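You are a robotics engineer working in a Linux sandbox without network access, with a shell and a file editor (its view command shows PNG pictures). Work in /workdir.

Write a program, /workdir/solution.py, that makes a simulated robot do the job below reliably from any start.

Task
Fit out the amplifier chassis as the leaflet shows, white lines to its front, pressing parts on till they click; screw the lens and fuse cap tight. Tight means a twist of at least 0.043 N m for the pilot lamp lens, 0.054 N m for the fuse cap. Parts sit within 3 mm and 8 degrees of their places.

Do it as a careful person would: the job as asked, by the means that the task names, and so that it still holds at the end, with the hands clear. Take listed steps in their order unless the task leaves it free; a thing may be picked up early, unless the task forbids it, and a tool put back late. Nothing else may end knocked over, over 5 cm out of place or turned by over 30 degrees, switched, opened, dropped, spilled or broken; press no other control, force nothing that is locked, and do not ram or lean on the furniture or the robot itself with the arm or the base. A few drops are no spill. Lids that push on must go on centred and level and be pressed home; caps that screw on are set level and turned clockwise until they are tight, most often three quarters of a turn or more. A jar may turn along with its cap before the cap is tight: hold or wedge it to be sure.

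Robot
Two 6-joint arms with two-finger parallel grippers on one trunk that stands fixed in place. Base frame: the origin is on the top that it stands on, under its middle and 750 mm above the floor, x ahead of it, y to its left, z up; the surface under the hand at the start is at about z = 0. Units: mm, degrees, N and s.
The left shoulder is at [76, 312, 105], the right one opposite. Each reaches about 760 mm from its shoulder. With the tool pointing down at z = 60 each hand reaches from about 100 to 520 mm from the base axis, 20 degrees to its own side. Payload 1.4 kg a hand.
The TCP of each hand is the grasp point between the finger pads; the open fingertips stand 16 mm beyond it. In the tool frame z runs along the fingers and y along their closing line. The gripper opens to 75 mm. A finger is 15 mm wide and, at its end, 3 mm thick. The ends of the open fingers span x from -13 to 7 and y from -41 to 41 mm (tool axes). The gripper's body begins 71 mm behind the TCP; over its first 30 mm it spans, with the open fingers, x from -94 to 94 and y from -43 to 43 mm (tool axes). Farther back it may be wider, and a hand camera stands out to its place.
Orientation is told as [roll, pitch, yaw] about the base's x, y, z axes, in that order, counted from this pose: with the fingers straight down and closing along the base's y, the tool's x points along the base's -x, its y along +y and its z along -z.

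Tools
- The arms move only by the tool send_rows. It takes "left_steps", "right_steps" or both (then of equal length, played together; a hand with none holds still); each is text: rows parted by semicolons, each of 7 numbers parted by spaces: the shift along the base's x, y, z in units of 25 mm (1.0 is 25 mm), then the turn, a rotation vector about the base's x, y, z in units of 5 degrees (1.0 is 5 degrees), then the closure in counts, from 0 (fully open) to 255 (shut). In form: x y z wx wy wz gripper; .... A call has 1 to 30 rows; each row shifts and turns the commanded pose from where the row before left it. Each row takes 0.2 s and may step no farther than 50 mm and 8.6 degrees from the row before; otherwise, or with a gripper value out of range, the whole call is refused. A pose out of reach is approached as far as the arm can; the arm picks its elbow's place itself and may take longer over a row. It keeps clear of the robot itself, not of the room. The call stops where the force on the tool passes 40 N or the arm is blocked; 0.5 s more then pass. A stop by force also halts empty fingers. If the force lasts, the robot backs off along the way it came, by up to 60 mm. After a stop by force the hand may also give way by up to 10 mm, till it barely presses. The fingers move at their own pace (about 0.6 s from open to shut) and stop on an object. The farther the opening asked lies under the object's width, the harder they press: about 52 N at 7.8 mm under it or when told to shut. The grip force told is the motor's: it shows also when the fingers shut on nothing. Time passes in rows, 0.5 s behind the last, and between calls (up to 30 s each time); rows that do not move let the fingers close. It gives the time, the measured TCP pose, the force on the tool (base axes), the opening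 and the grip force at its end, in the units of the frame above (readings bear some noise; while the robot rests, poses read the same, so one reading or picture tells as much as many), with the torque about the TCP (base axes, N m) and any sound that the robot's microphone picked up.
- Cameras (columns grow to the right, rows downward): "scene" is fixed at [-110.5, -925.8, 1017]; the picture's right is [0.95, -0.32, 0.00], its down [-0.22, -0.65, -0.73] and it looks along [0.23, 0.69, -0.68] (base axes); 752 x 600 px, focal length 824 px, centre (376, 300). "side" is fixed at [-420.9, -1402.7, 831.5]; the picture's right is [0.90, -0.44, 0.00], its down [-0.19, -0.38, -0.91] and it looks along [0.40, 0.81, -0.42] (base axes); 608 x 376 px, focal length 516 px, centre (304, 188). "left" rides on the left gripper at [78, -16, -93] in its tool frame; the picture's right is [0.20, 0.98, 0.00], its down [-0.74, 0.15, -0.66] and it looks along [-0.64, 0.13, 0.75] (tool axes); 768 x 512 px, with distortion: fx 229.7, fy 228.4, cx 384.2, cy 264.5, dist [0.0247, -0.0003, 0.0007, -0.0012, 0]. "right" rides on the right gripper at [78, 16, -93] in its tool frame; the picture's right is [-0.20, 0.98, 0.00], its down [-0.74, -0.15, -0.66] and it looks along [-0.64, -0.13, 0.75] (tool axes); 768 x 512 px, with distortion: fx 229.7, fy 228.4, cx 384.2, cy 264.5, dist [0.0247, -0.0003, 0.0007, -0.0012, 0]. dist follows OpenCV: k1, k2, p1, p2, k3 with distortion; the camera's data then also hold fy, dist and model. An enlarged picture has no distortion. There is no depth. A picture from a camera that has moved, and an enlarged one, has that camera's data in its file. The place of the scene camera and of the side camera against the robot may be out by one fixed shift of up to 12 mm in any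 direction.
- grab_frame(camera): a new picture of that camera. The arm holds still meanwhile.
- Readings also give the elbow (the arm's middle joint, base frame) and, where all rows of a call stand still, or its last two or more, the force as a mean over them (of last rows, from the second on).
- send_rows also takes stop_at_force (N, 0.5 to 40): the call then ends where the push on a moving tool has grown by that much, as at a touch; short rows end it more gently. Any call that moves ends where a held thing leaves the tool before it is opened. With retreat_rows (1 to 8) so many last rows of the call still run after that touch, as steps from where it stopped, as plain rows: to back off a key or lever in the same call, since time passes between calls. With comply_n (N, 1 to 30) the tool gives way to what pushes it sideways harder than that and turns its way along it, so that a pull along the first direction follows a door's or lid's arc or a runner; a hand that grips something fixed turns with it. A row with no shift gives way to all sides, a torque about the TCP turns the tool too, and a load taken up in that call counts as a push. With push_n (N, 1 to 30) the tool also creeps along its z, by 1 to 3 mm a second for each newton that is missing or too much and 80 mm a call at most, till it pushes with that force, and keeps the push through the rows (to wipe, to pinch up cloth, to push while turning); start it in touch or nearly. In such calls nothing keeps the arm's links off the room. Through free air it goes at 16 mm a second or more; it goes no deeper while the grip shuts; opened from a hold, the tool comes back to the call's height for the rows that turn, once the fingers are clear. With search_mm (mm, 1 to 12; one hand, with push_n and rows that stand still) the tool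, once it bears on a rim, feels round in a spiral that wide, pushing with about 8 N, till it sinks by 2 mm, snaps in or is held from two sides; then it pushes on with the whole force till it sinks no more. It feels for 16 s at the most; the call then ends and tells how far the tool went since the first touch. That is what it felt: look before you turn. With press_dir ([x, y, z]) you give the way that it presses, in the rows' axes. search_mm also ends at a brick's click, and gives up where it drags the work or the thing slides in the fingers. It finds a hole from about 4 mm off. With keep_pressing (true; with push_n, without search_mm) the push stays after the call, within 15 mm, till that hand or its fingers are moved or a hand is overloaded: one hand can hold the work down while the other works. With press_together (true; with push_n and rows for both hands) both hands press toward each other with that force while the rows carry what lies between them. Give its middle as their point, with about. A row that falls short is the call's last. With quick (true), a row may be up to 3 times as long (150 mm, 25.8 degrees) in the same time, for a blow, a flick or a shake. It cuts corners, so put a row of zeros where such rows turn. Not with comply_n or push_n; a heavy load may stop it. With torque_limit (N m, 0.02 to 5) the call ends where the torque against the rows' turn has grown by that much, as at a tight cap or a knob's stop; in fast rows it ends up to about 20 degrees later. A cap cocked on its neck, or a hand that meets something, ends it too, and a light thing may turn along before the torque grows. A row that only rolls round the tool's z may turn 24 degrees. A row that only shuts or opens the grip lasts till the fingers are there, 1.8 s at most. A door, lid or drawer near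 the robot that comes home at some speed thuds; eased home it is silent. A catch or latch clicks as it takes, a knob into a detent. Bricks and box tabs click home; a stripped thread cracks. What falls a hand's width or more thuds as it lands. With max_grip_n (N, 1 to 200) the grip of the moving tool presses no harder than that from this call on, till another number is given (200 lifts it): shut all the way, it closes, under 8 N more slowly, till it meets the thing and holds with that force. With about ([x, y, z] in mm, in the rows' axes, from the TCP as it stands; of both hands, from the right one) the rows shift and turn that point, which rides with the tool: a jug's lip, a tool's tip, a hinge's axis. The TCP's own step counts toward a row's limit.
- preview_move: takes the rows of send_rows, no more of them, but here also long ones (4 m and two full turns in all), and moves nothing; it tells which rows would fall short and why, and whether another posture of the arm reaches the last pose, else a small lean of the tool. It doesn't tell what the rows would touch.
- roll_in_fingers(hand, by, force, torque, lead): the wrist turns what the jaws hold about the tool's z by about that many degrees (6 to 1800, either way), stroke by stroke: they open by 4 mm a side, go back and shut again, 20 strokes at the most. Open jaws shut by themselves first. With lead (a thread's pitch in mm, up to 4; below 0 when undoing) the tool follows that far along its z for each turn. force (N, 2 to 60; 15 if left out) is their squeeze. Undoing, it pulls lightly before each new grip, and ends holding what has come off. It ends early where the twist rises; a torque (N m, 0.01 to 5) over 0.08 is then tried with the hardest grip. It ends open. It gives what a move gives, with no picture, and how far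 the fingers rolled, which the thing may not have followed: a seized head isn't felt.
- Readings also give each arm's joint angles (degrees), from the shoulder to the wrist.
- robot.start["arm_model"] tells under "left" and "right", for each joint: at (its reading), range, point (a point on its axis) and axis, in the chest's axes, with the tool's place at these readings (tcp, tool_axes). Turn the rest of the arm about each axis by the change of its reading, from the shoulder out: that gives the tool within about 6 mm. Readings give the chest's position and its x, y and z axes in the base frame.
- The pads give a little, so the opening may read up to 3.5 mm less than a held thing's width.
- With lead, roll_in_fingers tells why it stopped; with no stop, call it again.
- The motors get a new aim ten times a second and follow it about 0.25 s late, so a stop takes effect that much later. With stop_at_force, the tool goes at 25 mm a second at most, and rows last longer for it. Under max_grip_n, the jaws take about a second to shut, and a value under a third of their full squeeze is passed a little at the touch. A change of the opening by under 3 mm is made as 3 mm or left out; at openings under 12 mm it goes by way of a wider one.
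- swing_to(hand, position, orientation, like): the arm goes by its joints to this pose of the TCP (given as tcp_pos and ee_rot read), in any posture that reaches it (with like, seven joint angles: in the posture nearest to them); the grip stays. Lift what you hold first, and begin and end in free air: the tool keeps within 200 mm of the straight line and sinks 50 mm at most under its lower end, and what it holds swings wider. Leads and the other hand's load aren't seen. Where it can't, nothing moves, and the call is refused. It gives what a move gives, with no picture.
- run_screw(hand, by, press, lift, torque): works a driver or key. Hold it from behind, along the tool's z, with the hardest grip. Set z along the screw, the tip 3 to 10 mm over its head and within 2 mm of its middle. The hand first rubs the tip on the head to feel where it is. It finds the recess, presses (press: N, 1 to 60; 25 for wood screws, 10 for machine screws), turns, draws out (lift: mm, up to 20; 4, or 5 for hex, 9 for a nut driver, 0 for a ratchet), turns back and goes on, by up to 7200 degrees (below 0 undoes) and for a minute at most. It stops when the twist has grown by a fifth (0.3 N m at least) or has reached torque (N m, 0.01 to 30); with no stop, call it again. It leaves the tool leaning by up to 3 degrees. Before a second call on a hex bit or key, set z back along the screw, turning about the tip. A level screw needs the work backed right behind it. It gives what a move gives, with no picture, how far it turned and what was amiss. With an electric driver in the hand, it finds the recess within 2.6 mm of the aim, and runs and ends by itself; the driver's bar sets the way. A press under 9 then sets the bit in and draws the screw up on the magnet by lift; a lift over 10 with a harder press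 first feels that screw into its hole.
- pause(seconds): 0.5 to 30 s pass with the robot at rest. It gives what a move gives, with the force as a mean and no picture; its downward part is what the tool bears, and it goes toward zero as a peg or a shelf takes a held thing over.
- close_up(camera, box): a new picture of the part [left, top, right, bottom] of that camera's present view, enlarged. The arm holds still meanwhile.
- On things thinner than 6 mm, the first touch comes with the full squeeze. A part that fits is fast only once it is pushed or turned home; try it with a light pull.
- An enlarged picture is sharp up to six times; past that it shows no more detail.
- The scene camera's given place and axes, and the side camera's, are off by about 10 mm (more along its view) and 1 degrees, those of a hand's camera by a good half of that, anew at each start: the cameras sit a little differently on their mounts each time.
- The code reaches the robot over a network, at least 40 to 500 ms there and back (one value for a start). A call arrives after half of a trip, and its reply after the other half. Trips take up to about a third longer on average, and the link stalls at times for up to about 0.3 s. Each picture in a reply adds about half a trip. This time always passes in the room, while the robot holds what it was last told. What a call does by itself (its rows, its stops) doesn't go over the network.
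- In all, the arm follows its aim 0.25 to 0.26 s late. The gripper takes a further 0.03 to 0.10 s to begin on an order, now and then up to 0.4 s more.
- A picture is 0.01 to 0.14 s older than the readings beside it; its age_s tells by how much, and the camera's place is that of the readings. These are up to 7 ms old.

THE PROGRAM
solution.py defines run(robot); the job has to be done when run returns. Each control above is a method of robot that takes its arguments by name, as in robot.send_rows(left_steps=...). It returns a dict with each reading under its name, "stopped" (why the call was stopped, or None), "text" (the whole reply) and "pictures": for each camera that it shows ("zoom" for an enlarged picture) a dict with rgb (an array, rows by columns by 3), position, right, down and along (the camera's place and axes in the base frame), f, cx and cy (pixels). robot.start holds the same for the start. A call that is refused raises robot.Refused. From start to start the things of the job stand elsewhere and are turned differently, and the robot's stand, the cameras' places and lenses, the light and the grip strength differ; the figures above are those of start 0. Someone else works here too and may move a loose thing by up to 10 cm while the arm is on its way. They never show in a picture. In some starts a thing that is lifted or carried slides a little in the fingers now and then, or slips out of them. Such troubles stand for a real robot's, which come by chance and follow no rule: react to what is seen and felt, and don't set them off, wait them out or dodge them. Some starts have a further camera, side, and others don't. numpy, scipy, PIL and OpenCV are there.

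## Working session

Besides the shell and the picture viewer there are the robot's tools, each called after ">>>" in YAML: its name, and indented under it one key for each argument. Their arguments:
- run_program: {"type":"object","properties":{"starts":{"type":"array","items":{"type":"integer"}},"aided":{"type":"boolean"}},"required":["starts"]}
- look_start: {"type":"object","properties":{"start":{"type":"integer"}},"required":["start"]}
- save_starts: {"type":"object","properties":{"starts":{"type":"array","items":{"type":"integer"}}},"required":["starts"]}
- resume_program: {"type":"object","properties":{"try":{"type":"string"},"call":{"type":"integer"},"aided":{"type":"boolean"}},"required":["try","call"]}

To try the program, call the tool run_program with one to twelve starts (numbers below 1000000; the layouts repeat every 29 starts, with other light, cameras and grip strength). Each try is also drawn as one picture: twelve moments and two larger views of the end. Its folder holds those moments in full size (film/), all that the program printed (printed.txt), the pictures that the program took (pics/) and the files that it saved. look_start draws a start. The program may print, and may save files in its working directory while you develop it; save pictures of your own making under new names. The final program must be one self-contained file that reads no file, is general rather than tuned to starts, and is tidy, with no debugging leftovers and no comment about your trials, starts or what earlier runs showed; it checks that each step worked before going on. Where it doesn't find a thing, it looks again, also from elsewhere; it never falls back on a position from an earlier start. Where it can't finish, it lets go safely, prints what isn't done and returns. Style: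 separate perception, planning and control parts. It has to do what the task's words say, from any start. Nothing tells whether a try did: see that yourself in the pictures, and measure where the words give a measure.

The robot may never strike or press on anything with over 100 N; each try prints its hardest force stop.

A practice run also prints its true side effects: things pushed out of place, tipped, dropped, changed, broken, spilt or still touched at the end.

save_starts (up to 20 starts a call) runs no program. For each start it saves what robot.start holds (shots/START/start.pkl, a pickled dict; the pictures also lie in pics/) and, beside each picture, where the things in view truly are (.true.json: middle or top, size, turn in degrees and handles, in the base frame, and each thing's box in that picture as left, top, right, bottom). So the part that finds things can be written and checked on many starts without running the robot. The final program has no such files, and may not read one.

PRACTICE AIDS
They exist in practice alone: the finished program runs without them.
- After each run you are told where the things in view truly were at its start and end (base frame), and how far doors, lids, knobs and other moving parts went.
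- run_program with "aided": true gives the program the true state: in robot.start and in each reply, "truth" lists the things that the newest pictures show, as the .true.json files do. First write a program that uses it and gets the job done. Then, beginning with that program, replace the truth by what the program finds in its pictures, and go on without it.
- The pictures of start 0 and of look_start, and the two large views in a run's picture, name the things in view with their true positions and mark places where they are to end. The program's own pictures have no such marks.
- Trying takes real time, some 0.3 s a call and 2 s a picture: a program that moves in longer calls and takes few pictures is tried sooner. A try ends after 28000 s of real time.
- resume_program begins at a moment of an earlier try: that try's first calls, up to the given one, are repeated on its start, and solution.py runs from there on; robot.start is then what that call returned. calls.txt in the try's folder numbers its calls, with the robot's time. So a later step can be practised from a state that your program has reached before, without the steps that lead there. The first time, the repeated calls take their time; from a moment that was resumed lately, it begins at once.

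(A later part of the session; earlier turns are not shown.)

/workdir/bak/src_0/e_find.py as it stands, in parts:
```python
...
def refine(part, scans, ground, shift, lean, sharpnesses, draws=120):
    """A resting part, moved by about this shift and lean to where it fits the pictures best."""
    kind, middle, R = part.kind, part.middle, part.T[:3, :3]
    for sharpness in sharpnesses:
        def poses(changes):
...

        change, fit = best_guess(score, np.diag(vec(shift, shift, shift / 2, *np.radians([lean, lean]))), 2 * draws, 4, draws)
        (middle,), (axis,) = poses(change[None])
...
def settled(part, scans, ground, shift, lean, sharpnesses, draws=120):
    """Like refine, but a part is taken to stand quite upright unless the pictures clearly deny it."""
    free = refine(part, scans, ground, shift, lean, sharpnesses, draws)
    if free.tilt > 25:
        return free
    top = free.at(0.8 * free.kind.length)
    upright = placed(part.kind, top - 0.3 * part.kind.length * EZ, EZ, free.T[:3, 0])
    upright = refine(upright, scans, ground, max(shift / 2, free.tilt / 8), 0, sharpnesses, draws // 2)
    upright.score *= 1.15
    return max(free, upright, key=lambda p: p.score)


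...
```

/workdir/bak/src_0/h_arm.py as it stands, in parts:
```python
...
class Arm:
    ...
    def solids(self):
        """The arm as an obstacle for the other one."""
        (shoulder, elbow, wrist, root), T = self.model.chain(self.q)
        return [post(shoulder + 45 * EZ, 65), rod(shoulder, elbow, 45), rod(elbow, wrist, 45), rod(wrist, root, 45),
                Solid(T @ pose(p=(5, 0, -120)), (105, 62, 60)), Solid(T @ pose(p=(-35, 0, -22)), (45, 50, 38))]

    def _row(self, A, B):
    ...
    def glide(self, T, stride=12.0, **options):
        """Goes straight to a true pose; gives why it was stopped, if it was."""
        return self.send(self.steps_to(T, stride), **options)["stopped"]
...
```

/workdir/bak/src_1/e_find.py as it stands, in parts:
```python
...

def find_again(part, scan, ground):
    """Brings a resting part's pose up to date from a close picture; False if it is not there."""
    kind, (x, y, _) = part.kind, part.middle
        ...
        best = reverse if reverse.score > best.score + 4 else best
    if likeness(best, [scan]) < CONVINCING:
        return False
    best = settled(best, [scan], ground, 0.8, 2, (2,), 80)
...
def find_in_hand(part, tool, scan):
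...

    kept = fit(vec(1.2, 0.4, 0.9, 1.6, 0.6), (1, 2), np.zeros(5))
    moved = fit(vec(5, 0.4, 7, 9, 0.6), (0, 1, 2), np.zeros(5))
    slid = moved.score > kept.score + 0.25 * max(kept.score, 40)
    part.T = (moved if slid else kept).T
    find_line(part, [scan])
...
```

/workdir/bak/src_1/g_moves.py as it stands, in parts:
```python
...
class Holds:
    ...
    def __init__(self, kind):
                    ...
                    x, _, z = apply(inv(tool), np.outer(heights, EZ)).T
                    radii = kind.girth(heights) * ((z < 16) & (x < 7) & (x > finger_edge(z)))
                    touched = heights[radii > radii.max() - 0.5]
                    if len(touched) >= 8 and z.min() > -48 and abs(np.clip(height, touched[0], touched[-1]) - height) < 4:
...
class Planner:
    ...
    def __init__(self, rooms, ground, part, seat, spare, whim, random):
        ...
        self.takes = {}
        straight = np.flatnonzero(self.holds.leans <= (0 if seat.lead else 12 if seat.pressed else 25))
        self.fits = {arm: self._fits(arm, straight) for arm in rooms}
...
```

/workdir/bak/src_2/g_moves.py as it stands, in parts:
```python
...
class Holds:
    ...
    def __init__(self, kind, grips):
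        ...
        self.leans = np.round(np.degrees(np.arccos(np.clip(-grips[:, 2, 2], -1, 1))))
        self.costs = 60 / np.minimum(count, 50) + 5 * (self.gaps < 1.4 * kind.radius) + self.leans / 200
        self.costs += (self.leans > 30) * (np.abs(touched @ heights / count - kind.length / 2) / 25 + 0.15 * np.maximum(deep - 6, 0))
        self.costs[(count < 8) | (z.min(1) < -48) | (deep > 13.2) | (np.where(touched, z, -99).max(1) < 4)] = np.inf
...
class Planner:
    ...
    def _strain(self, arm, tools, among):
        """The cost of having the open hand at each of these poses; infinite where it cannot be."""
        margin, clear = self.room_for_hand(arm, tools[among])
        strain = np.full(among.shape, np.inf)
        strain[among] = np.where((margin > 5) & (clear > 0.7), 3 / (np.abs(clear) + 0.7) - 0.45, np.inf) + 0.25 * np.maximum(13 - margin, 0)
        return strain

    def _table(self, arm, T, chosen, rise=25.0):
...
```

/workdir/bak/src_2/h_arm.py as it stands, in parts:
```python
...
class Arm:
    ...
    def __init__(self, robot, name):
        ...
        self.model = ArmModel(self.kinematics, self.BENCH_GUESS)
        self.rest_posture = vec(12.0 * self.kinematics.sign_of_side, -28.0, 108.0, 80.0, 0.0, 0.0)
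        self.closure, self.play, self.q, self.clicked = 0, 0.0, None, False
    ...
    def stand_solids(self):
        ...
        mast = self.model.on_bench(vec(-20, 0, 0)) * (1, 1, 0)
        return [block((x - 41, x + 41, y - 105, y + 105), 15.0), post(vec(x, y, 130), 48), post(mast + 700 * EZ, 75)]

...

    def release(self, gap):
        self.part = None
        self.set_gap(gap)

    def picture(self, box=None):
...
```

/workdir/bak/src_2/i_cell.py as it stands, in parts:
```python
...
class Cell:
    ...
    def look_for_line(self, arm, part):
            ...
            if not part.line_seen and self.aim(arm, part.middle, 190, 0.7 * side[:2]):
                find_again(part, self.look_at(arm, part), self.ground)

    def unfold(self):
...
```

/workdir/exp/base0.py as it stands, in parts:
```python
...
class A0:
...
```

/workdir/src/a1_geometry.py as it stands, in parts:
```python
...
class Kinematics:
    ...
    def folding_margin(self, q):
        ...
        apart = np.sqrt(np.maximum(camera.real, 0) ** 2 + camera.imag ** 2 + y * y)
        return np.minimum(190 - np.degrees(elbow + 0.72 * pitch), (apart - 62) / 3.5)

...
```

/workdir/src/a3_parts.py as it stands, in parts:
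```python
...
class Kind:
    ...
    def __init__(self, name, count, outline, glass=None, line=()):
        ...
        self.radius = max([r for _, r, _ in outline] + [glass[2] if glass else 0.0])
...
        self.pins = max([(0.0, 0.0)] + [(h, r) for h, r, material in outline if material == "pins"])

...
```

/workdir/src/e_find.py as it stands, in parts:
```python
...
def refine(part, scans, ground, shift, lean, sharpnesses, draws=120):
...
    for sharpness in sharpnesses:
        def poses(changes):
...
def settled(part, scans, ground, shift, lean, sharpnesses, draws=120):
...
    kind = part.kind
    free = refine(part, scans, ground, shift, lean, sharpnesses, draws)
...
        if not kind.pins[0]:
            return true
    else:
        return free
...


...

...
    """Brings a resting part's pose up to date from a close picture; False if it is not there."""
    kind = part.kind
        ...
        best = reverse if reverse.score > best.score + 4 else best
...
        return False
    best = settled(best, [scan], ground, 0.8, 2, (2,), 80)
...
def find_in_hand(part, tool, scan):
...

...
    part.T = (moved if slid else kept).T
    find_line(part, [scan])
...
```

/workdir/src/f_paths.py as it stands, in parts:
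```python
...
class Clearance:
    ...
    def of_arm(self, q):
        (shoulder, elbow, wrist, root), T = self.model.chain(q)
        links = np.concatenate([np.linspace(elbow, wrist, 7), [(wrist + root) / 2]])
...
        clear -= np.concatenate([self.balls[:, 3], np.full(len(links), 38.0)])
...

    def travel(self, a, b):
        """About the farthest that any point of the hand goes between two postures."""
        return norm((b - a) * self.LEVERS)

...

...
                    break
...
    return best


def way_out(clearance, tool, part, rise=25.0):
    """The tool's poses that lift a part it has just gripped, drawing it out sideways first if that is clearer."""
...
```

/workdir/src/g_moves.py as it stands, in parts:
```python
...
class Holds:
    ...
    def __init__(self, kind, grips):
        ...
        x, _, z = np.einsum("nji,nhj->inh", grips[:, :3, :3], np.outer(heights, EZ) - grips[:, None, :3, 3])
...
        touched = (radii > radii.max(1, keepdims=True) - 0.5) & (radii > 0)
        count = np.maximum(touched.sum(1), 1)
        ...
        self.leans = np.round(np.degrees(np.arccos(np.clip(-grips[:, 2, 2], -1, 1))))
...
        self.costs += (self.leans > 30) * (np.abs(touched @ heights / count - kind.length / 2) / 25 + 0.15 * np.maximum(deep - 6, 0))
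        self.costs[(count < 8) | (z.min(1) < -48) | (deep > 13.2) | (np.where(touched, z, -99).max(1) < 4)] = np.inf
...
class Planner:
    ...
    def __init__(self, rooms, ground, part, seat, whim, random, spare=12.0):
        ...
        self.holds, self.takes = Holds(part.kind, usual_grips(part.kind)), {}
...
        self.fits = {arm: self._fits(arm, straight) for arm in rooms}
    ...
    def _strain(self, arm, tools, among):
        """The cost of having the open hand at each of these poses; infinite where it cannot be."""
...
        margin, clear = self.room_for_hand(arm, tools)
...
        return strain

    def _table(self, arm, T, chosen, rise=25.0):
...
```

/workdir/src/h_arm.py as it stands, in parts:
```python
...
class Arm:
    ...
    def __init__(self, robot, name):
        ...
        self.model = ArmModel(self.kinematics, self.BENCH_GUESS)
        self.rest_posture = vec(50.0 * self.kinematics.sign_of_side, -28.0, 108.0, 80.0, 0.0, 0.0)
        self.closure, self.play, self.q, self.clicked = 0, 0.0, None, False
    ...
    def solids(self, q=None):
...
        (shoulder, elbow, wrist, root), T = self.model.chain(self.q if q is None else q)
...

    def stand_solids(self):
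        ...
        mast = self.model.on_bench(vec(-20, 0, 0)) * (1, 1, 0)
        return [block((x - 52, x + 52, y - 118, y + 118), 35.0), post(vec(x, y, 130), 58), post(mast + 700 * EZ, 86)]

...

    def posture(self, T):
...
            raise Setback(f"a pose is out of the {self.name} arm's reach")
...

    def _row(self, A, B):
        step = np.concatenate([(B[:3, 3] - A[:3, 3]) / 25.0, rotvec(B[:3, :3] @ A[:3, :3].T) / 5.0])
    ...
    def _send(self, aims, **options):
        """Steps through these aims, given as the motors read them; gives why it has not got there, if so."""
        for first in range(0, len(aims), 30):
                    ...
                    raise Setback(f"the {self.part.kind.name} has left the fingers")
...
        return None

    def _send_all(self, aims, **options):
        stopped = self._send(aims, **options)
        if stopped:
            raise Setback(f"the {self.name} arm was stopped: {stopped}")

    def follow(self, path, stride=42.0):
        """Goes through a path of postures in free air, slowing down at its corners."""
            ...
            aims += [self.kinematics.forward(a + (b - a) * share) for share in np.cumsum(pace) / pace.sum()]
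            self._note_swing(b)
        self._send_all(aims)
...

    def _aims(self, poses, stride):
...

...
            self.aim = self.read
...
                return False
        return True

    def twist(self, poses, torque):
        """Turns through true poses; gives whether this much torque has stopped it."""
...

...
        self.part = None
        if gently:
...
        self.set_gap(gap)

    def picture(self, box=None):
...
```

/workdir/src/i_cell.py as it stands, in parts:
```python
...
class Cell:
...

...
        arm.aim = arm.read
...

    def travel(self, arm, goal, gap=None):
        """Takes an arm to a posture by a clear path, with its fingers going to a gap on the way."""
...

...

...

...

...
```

```bash
cd /workdir && git --version 2>/dev/null; python - <<'EOF'
import re
def sub(f,a,b,n=1):
    s=open('src/'+f).read(); assert s.count(a)>=1,(f,a); open('src/'+f,'w').write(s.replace(a,b) if n==0 else s.replace(a,b,n))
sub('a1_geometry.py','191 - np.degrees','190 - np.degrees')
# ---- parts
sub('a3_parts.py','''        self.pins = max(''','''        self.droop = (self.radius - glass[2]) / (glass[1] - glass[0]) if glass else 0.0  # the slope of its axis as it lies
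        self.pins = max(''')
# ---- find
sub('e_find.py','''    """A resting part, moved by about this shift and lean to where it fits the pictures best."""
''','''    """A resting part, moved by about this shift and lean (toward its x and y) to where it fits the pictures best."""
''')
sub('e_find.py','''    kind, middle, R = part.kind, part.middle, part.T[:3, :3]
''','''    kind, middle, R, lean = part.kind, part.middle, part.T[:3, :3], np.radians(lean) * np.ones(2)
''')
sub('e_find.py','*np.radians([lean, lean]))','*lean)')
sub('e_find.py','''    """Like refine, but a part is taken to stand quite upright unless the pictures clearly deny it."""
    free = refine(part, scans, ground, shift, lean, sharpnesses, draws)
    if free.tilt > 25:
        return free
    top = free.at(0.8 * free.kind.length)
    upright = placed(part.kind, top - 0.3 * part.kind.length * EZ, EZ, free.T[:3, 0])
    upright = refine(upright, scans, ground, max(shift / 2, free.tilt / 8), 0, sharpnesses, draws // 2)
    upright.score *= 1.15
    return max(free, upright, key=lambda p: p.score)
''','''    """Like refine, but a part is taken to stand upright or to lie flat unless the pictures clearly deny it."""
    kind = part.kind
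    free = refine(part, scans, ground, shift, lean, sharpnesses, draws)
    if abs(free.tilt - 90) < 12:
        true = placed(kind, free.middle, level(heading(free.axis)) - kind.droop * EZ, EZ)
        true = refine(true, scans, ground, shift / 2, (0, lean / 2), sharpnesses, draws // 2)
    elif abs(free.tilt - 90) > 65:
        axis = np.sign(free.axis[2]) * EZ
        true = placed(kind, free.middle + 0.3 * kind.length * axis[2] * (free.axis - axis), axis, free.T[:3, 0])
        true = refine(true, scans, ground, max(shift / 2, angle_between(axis, free.axis) / 8), 0, sharpnesses, draws // 2)
        if not kind.pins[0]:
            return true
    else:
        return free
    true.score *= 1.15
    return max(free, true, key=lambda p: p.score)
''')
sub('e_find.py','''def find_again(part, scan, ground):
    """Brings a resting part's pose up to date from a close picture; False if it is not there."""''','''def find_again(part, scan, ground, others):
    """Brings a resting part's pose up to date from a close picture; False if it is not there."""''')
sub('e_find.py','''    if likeness(best, [scan]) < CONVINCING:
        return False''','''    if likeness(best, [scan]) < CONVINCING or any(overlap(best, other) > 7 for other in others):
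        return False''')
sub('e_find.py','''    kept = fit(vec(1.2, 0.4, 0.9, 1.6, 0.6), (1, 2), np.zeros(5))
    moved = fit(vec(5, 0.4, 7, 9, 0.6), (0, 1, 2), np.zeros(5))
    slid = moved.score > kept.score + 0.25 * max(kept.score, 40)
''','''    swing = 1.0 if kind.length > 35 else 0.1  # a picture does not tell how a short part leans
    kept = fit(vec(1.2, 0.4, 0.9, 1.6 * swing, 0.6 * swing), (1, 2), np.zeros(5))
    moved = fit(vec(5, 0.4, 7, 9 * swing, 0.6 * swing), (0, 1, 2), np.zeros(5))
    slid = moved.score > kept.score + 0.25 * max(kept.score, 40) and likeness(moved, [scan]) > 0.38
''')
# ---- paths
sub('f_paths.py','''        (shoulder, elbow, wrist, root), T = self.model.chain(q)
        links = np.concatenate([np.linspace(elbow, wrist, 7), [(wrist + root) / 2]])
        hand = apply(T, self.balls[:, :3])
        along = np.clip((hand - shoulder) @ unit(elbow - shoulder), 0, None)
        own = np.linalg.norm(hand - shoulder - np.outer(along, unit(elbow - shoulder)), axis=1) - self.balls[:, 3] - 33
        clear = self.room.distances(np.concatenate([hand, links])).min(1)
        clear -= np.concatenate([self.balls[:, 3], np.full(len(links), 38.0)])
        return float(min(clear.min(), own.min(), (root - shoulder) @ level(q[0]) - 45))
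''','''        (shoulder, elbow, wrist, root), T = self.model.chain(q)
        links = np.concatenate([np.linspace(elbow, wrist, 7), [(wrist + root) / 2]])
        clear = self.room.distances(np.concatenate([apply(T, self.balls[:, :3]), links])).min(1)
        clear -= np.concatenate([self.balls[:, 3], np.full(len(links), 38.0)])
        return float(min(clear.min(), 3.5 * self.model.kinematics.folding_margin(q), (root - shoulder) @ level(q[0]) - 45))
''')
sub('f_paths.py','''def way_out(''','''def way_clear(clearance, q):
    """Where the tool gets farthest from things by a short straight move, without first coming nearer to them."""
    model, kinematics = clearance.model, clearance.model.kinematics
    tool, start = model.tool(q), clearance.of_arm(q)
    best, merit = tool, min(start, 18.0)
    for main in (-tool[:3, 2], EZ):
        for way in [main] + [unit(main + aside * level(a)) for aside in (0.35, 1.0, 4.0) for a in range(0, 360, 45)]:
            for far in range(5, 76, 5):
                T = shifted(tool, far * way)
                posture = model.joints(T)
                if kinematics.margin(posture) < min(kinematics.margin(q), 1.0) or clearance.of_arm(posture) < min(start, 4.0) - 1.2:
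                    break
                worth = min(clearance.of_arm(posture), 18.0) - far / 40 - 2 * norm(way - main)
                best, merit = max((best, merit), (T, worth), key=lambda option: option[1])
    return best


def way_out(''')
# ---- moves
sub('g_moves.py','''        radii = kind.girth(heights) * ((z < 16) & (x < 7) & (x > finger_edge(z)))
''','''        radii, nearby = (kind.girth(heights) * ((z < 16 + spare) & (x < 7 + spare) & (x > finger_edge(z) - spare)) for spare in (0, 2.5))
''')
sub('g_moves.py','''        self.costs = 60 / np.minimum(count, 50) + 5 * (self.gaps < 1.4 * kind.radius) + self.leans / 200
''','''        self.costs = 60 / np.minimum(count, 50) + 5 * (self.gaps < 1.4 * kind.radius) + 4 * (2 * nearby.max(1) > self.gaps + 1)
''')
sub('g_moves.py','''straight = np.flatnonzero(self.holds.leans <= (0 if seat.lead else 12 if seat.pressed else 25))''','''straight = np.flatnonzero(self.holds.leans <= (0 if seat.lead else 12 if seat.pressed else 25 if part.tilt < 30 else 66))''')
sub('g_moves.py','''        margin, clear = self.room_for_hand(arm, tools[among])
        strain = np.full(among.shape, np.inf)
        strain[among] = np.where((margin > 5) & (clear > 0.7), 3 / (np.abs(clear) + 0.7) - 0.45, np.inf) + 0.25 * np.maximum(13 - margin, 0)
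        return strain
''','''        tools, strain = tools[among], np.full(among.shape, np.inf)
        margin, clear = self.room_for_hand(arm, tools)
        stretch = np.maximum(np.linalg.norm(tools[:, :2, 3] - arm.foot[:2], axis=1) - 380, 0)
        ease = 0.25 * np.maximum(13 - margin, 0) + (stretch / 60) ** 2 + np.arccos(np.clip(-tools[:, 2, 2], -1, 1))
        strain[among] = np.where((margin > 5) & (clear > 0.7), 3 / (np.abs(clear) + 0.7) - 0.45, np.inf) + ease
        return strain
''')
# ---- arm
sub('h_arm.py','vec(12.0 * self.kinematics.sign_of_side,','vec(50.0 * self.kinematics.sign_of_side,')
sub('h_arm.py','''        """The arm as an obstacle for the other one."""
        (shoulder, elbow, wrist, root), T = self.model.chain(self.q if q is None else q)
        return [post(shoulder + 45 * EZ, 65), rod(shoulder, elbow, 45), rod(elbow, wrist, 45), rod(wrist, root, 45),
                Solid(T @ pose(p=(5, 0, -120)), (105, 62, 60)), Solid(T @ pose(p=(-35, 0, -22)), (45, 50, 38))]
''','''        """The arm as an obstacle for the other one, with the room that the robot keeps round it."""
        (shoulder, elbow, wrist, root), T = self.model.chain(self.q if q is None else q)
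        return [post(shoulder + 60 * EZ, 85), rod(shoulder, elbow, 80), rod(elbow, wrist, 80), rod(wrist, root, 80),
                Solid(T @ pose(p=(5, 0, -110)), (140, 100, 90)), Solid(T @ pose(p=(-35, 0, -12)), (75, 80, 48))]
''')
sub('h_arm.py','''[block((x - 41, x + 41, y - 105, y + 105), 15.0), post(vec(x, y, 130), 48), post(mast + 700 * EZ, 75)]''','''[block((x - 52, x + 52, y - 118, y + 118), 35.0), post(vec(x, y, 130), 58), post(mast + 700 * EZ, 86)]''')
sub('h_arm.py','''    def posture(self, T):
        q = self.model.joints(T, self.play)
        if self.kinematics.margin(q) < 0:
            raise Setback(f"a pose is out of the {self.name} arm's reach")
        return q
''','''    def reaches(self, T, margin=-2.0):
        return self.kinematics.margin(self.model.joints(T, self.play)) > margin

    def posture(self, T):
        if not self.reaches(T):
            raise Setback(f"a pose is out of the {self.name} arm's reach")
        return self.model.joints(T, self.play)
''')
sub('h_arm.py','''gives why it was stopped, if it was."""''','''gives why it has not got there, if so."""''')
sub('h_arm.py','''            if stopped:
                return stopped
        return None
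''','''            if stopped or "out of reach" in self.reply["text"]:
                return stopped or "a pose is out of its reach"
        return None
''')
sub('h_arm.py','''            self._note_swing(b)
        self._send_all(aims)
''','''            self._note_swing(b)
        self._send_all(aims)
        if pose_gap(self.read, self.aim)[0] > 22:
            raise Setback(f"the {self.name} arm is held up")
''')
sub('h_arm.py','''    def twist(self''','''    def close_in(self, T, last=8.0):
        """Goes straight to a pose, and makes up for its lag before the last stretch; gives whether nothing held it up."""
        near = blend(T, self.tool, min(last / (pose_gap(T, self.tool)[0] + 1e-6), 0.6))
        for goal, within in ((near, 12.0), (T, 4.0)):
            self.aim = self.read
            self.glide(goal)
            if pose_gap(self.tool, goal)[0] > within:
                return False
        return True

    def twist(self''')
sub('h_arm.py','''    def release(self, gap):
        self.part = None
        self.set_gap(gap)
''','''    def release(self, gap, gently=False):
        """Opens the fingers; gently, they first let the part come to rest between them."""
        self.part = None
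        if gently:
            self.set_gap(self.gap + 4.5)
        self.set_gap(gap)
''')
# ---- cell
sub('i_cell.py','''    def travel(self, arm, goal, gap=None):
        """Takes an arm to a posture by a clear path, with its fingers going to a gap on the way."""
        clearance = self.clearance(arm, gap or 0.0)
        path = plan_path(clearance, arm.q, goal) or plan_path(clearance, arm.q, goal, 8.0)
        if path is None:
            raise Setback(f"the {arm.name} arm finds no clear path")
        if gap is not None:
            arm.closure = closure_for(gap)
        arm.follow(path)
''','''    def get_clear(self, arm):
        """Draws the hand straight away from whatever is close to it."""
        arm.aim = arm.read
        arm.glide(way_clear(self.clearance(arm), arm.q), stride=6.0)

    def travel(self, arm, goal, gap=None):
        """Takes an arm to a posture by a clear path, with its fingers going to a gap on the way."""
        clearance = self.clearance(arm, gap or 0.0)
        for margin in (16.0, 10.0, 6.0):
            if clearance.of_arm(arm.q) < 2 or margin < 16:
                self.get_clear(arm)
            path = plan_path(clearance, arm.q, goal, margin)
            if path:
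                arm.closure = arm.closure if gap is None else closure_for(gap)
                return arm.follow(path)
        raise Setback(f"the {arm.name} arm finds no clear path")
''')
sub('i_cell.py','''    def look_in_hand(self, arm):''','''    def look_again(self, arm, part):
        """Brings a resting part's pose up to date from where the arm is; False if it is not there."""
        return find_again(part, self.look_at(arm, part), self.ground, [other for other in self.parts if other is not part])

    def look_in_hand(self, arm):''')
sub('i_cell.py','find_again(part, self.look_at(arm, part), self.ground)\n','self.look_again(arm, part)\n')
EOF
cat dev/fake.py | head -120
```

```text
import sys
ARGS=sys.argv[1:]; sys.argv=['x']
exec(open('/workdir/dev/p1.py').read().split("if __name__")[0])
import traceback
class Fake:
    class Refused(Exception): pass
    def __init__(s,st):
        s.start=st; s.t=0; s.calls=0; s.pics=0
        s.cmd={n:pose_from_reading(st[n+'_tcp_pos'],st[n+'_ee_rot']) for n in('left','right')}; s.at=dict(s.cmd); s.gap={n:75.0 for n in s.cmd}; s.turn=0; s.worst=(99,''); s.snapped=set()
    def reply(s,stopped=None,text=''):
        r={'stopped':stopped,'text':text}; s.calls+=1
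        for n,T in s.at.items():
            r[n+'_tcp_pos']=T[:3,3]; r[n+'_ee_rot']=Rotation.from_matrix(T[:3,:3]@TOOL_DOWN.T).as_euler('xyz',degrees=True); r[n+'_finger_gap']=s.gap[n]; r[n+'_joint angles']=[0]*7
        return r
    def pause(s,seconds): s.t+=seconds; return s.reply()
    def send_rows(s,left_steps=None,right_steps=None,torque_limit=None,max_grip_n=None):
        n='left' if left_steps else 'right'; arm=next(a for a in s.job.cell.arms if a.name==n); text=''; s.t+=0.6
        rows=[vec(*r.split()) for r in (left_steps or right_steps).split(';')]; assert len(rows)<=30
        for r in rows:
            if not np.isfinite(r).all(): raise ValueError('nan row')
            if norm(r[:3])>2 or norm(r[3:6])*5>8.6: print('   REFUSED',r); raise s.Refused('row too long')
        for r in rows:
            s.t+=0.2; C=s.cmd[n]=pose(rot(r[3:6]*5)@s.cmd[n][:3,:3],s.cmd[n][:3,3]+25*r[:3]); q=arm.kinematics.inverse(C)
            want=75*(1-r[6]/255)
            if want>s.gap[n] or r[6]<255: s.gap[n]=want
            elif not arm.part: s.gap[n]=s.move.gap
            pressing=False
            if arm.part:
                seat=s.job.seats[0]
                if getattr(s,'pressing',None) is not None:
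                    pressing=True; text='heard: snap'; s.snapped.add(arm.part); continue
                P=Part(arm.part.kind,arm.model.tool(q,arm.play)@arm.held)
                if arm.part in s.snapped: continue
                g=P.T[2,3]-seat.home-0.8 if norm((P.T[:3,3]-seat.place)[:2])<9 else s.job.cell.ground.gap(P.kind,P.middle[None],P.axis[None])[0]+0.0
                if g<0 and (g>-16 or norm((P.T[:3,3]-seat.place)[:2])<9): C=shifted(C,-g*EZ)
                if torque_limit:
                    s.turn-=r[5]*5
                    if s.turn>1100: s.cmd[n]=s.at[n]; return s.reply('the torque grew')
            if arm.kinematics.margin(q)<-0.5: print('   LIMIT',n,q)
            s.at[n]=C
            if s.watch:
                cl=Clearance(arm.model,Room(s.job.cell.things(arm,arm.part or s.move and s.move.part)+s.job.cell.other(arm).solids()),s.gap[n]); q=arm.kinematics.inverse(C); c=cl.of_arm(q)
                if c<s.worst[0]:
                    (sh,el,wr,ro),T=arm.model.chain(q); P=np.concatenate([apply(T,cl.balls[:,:3]),np.linspace(el,wr,7),[(wr+ro)/2]]); d=cl.room.distances(P)-np.r_[cl.balls[:,3],[38]*8][:,None]; i,k=np.unravel_index(d.argmin(),d.shape)
                    s.worst=(round(c,1),s.job.seats[0].name,[f.name for f in traceback.extract_stack()[-6:-2]],round(d.min(),1),cl.balls[i].round() if i<len(cl.balls) else i-len(cl.balls),cl.room.solids[k].T[:3,3].round(),cl.room.solids[k].half.round(),q.round())
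        return s.reply(None,text)
def go(S):
    fa,parts=setup(S); st=pickle.load(open(f'/workdir/shots/{S}/start.pkl','rb')); R=Fake(st); job=R.job=Job(R); R.watch=False; R.move=None
    rnd=np.random.default_rng(S); g=globals()
    def survey(cell,arm):
        arm.model.x=fa[cell.arms.index(arm)].model.x; cell.parts=parts; cell.unseen[arm.name]=[]; cell.rest(arm); R.watch=arm.name=='right'
    Cell.survey=survey
    def look(cell,arm,part): R.pics+=2
    Cell.look_at=look; Cell.look_in_hand=lambda c,a:look(c,a,None)
    Cell.search=lambda *a,**k: print('   search') or False
    def again(part,scan,ground):
        if part.kind.line and not part.line_seen and part.tilt<30 and rnd.random()<0.5:
            part.T=part.T@pose(rot(EZ*rnd.normal(0,30))); part.line_seen=True
        return True
    g['find_again']=again; g['find_on_seat']=lambda *a:True
    def take(j,move,seat):
        R.move=move; R.turn=0; r=TAKE(j,move,seat)
        if 'v' in ARGS: print('  ',seat.name,move.part.kind.name,move.arm.name,'seat' if move.seated else 'park',r,f't{R.t:.0f}',R.worst)
        if R.worst[0]<-0.5: print('   near',R.worst)
        R.worst=(99,''); return r
    Job.take=take
    def press(a,q,f):
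        R.pressing=True; PRESS(a,q,f); R.pressing=None
    Arm.press=press
    def rel(a,gap): R.snapped.clear(); REL(a,gap)
    Arm.release=rel
    t0=time.time()
    while job.seats:
        try: job.run() if not R.watch else [ (job.fill(job.seats[0]),job.seats.pop(0))]
        except (Setback,GiveUp) as e: print('   STOP',e); job.finish(); job.seats.pop(0)
    job.finish()
    print('layout',S,f't {R.t:.0f} calls {R.calls} pics {R.pics} cpu {time.time()-t0:.0f}',flush=True)
TAKE,PRESS,REL=Job.take,Arm.press,Arm.release
for S in ARGS[0].split(','): go(int(S))
```

```bash
cd /workdir; ls; wc -l src/*.py
```

```text
b.sh
bak
dev
exp
l.sh
pics
runs
shots
solution.py
src
start0
v
   208 src/a1_geometry.py
   140 src/a2_bench.py
   135 src/a3_parts.py
    72 src/b_view.py
   367 src/c_register.py
   199 src/d_scan.py
   267 src/e_find.py
   187 src/f_paths.py
   271 src/g_moves.py
   206 src/h_arm.py
   186 src/i_cell.py
   323 src/j_job.py
  2561 total
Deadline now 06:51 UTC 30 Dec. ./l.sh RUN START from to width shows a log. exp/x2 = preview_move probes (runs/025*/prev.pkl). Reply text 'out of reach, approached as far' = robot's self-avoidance
```

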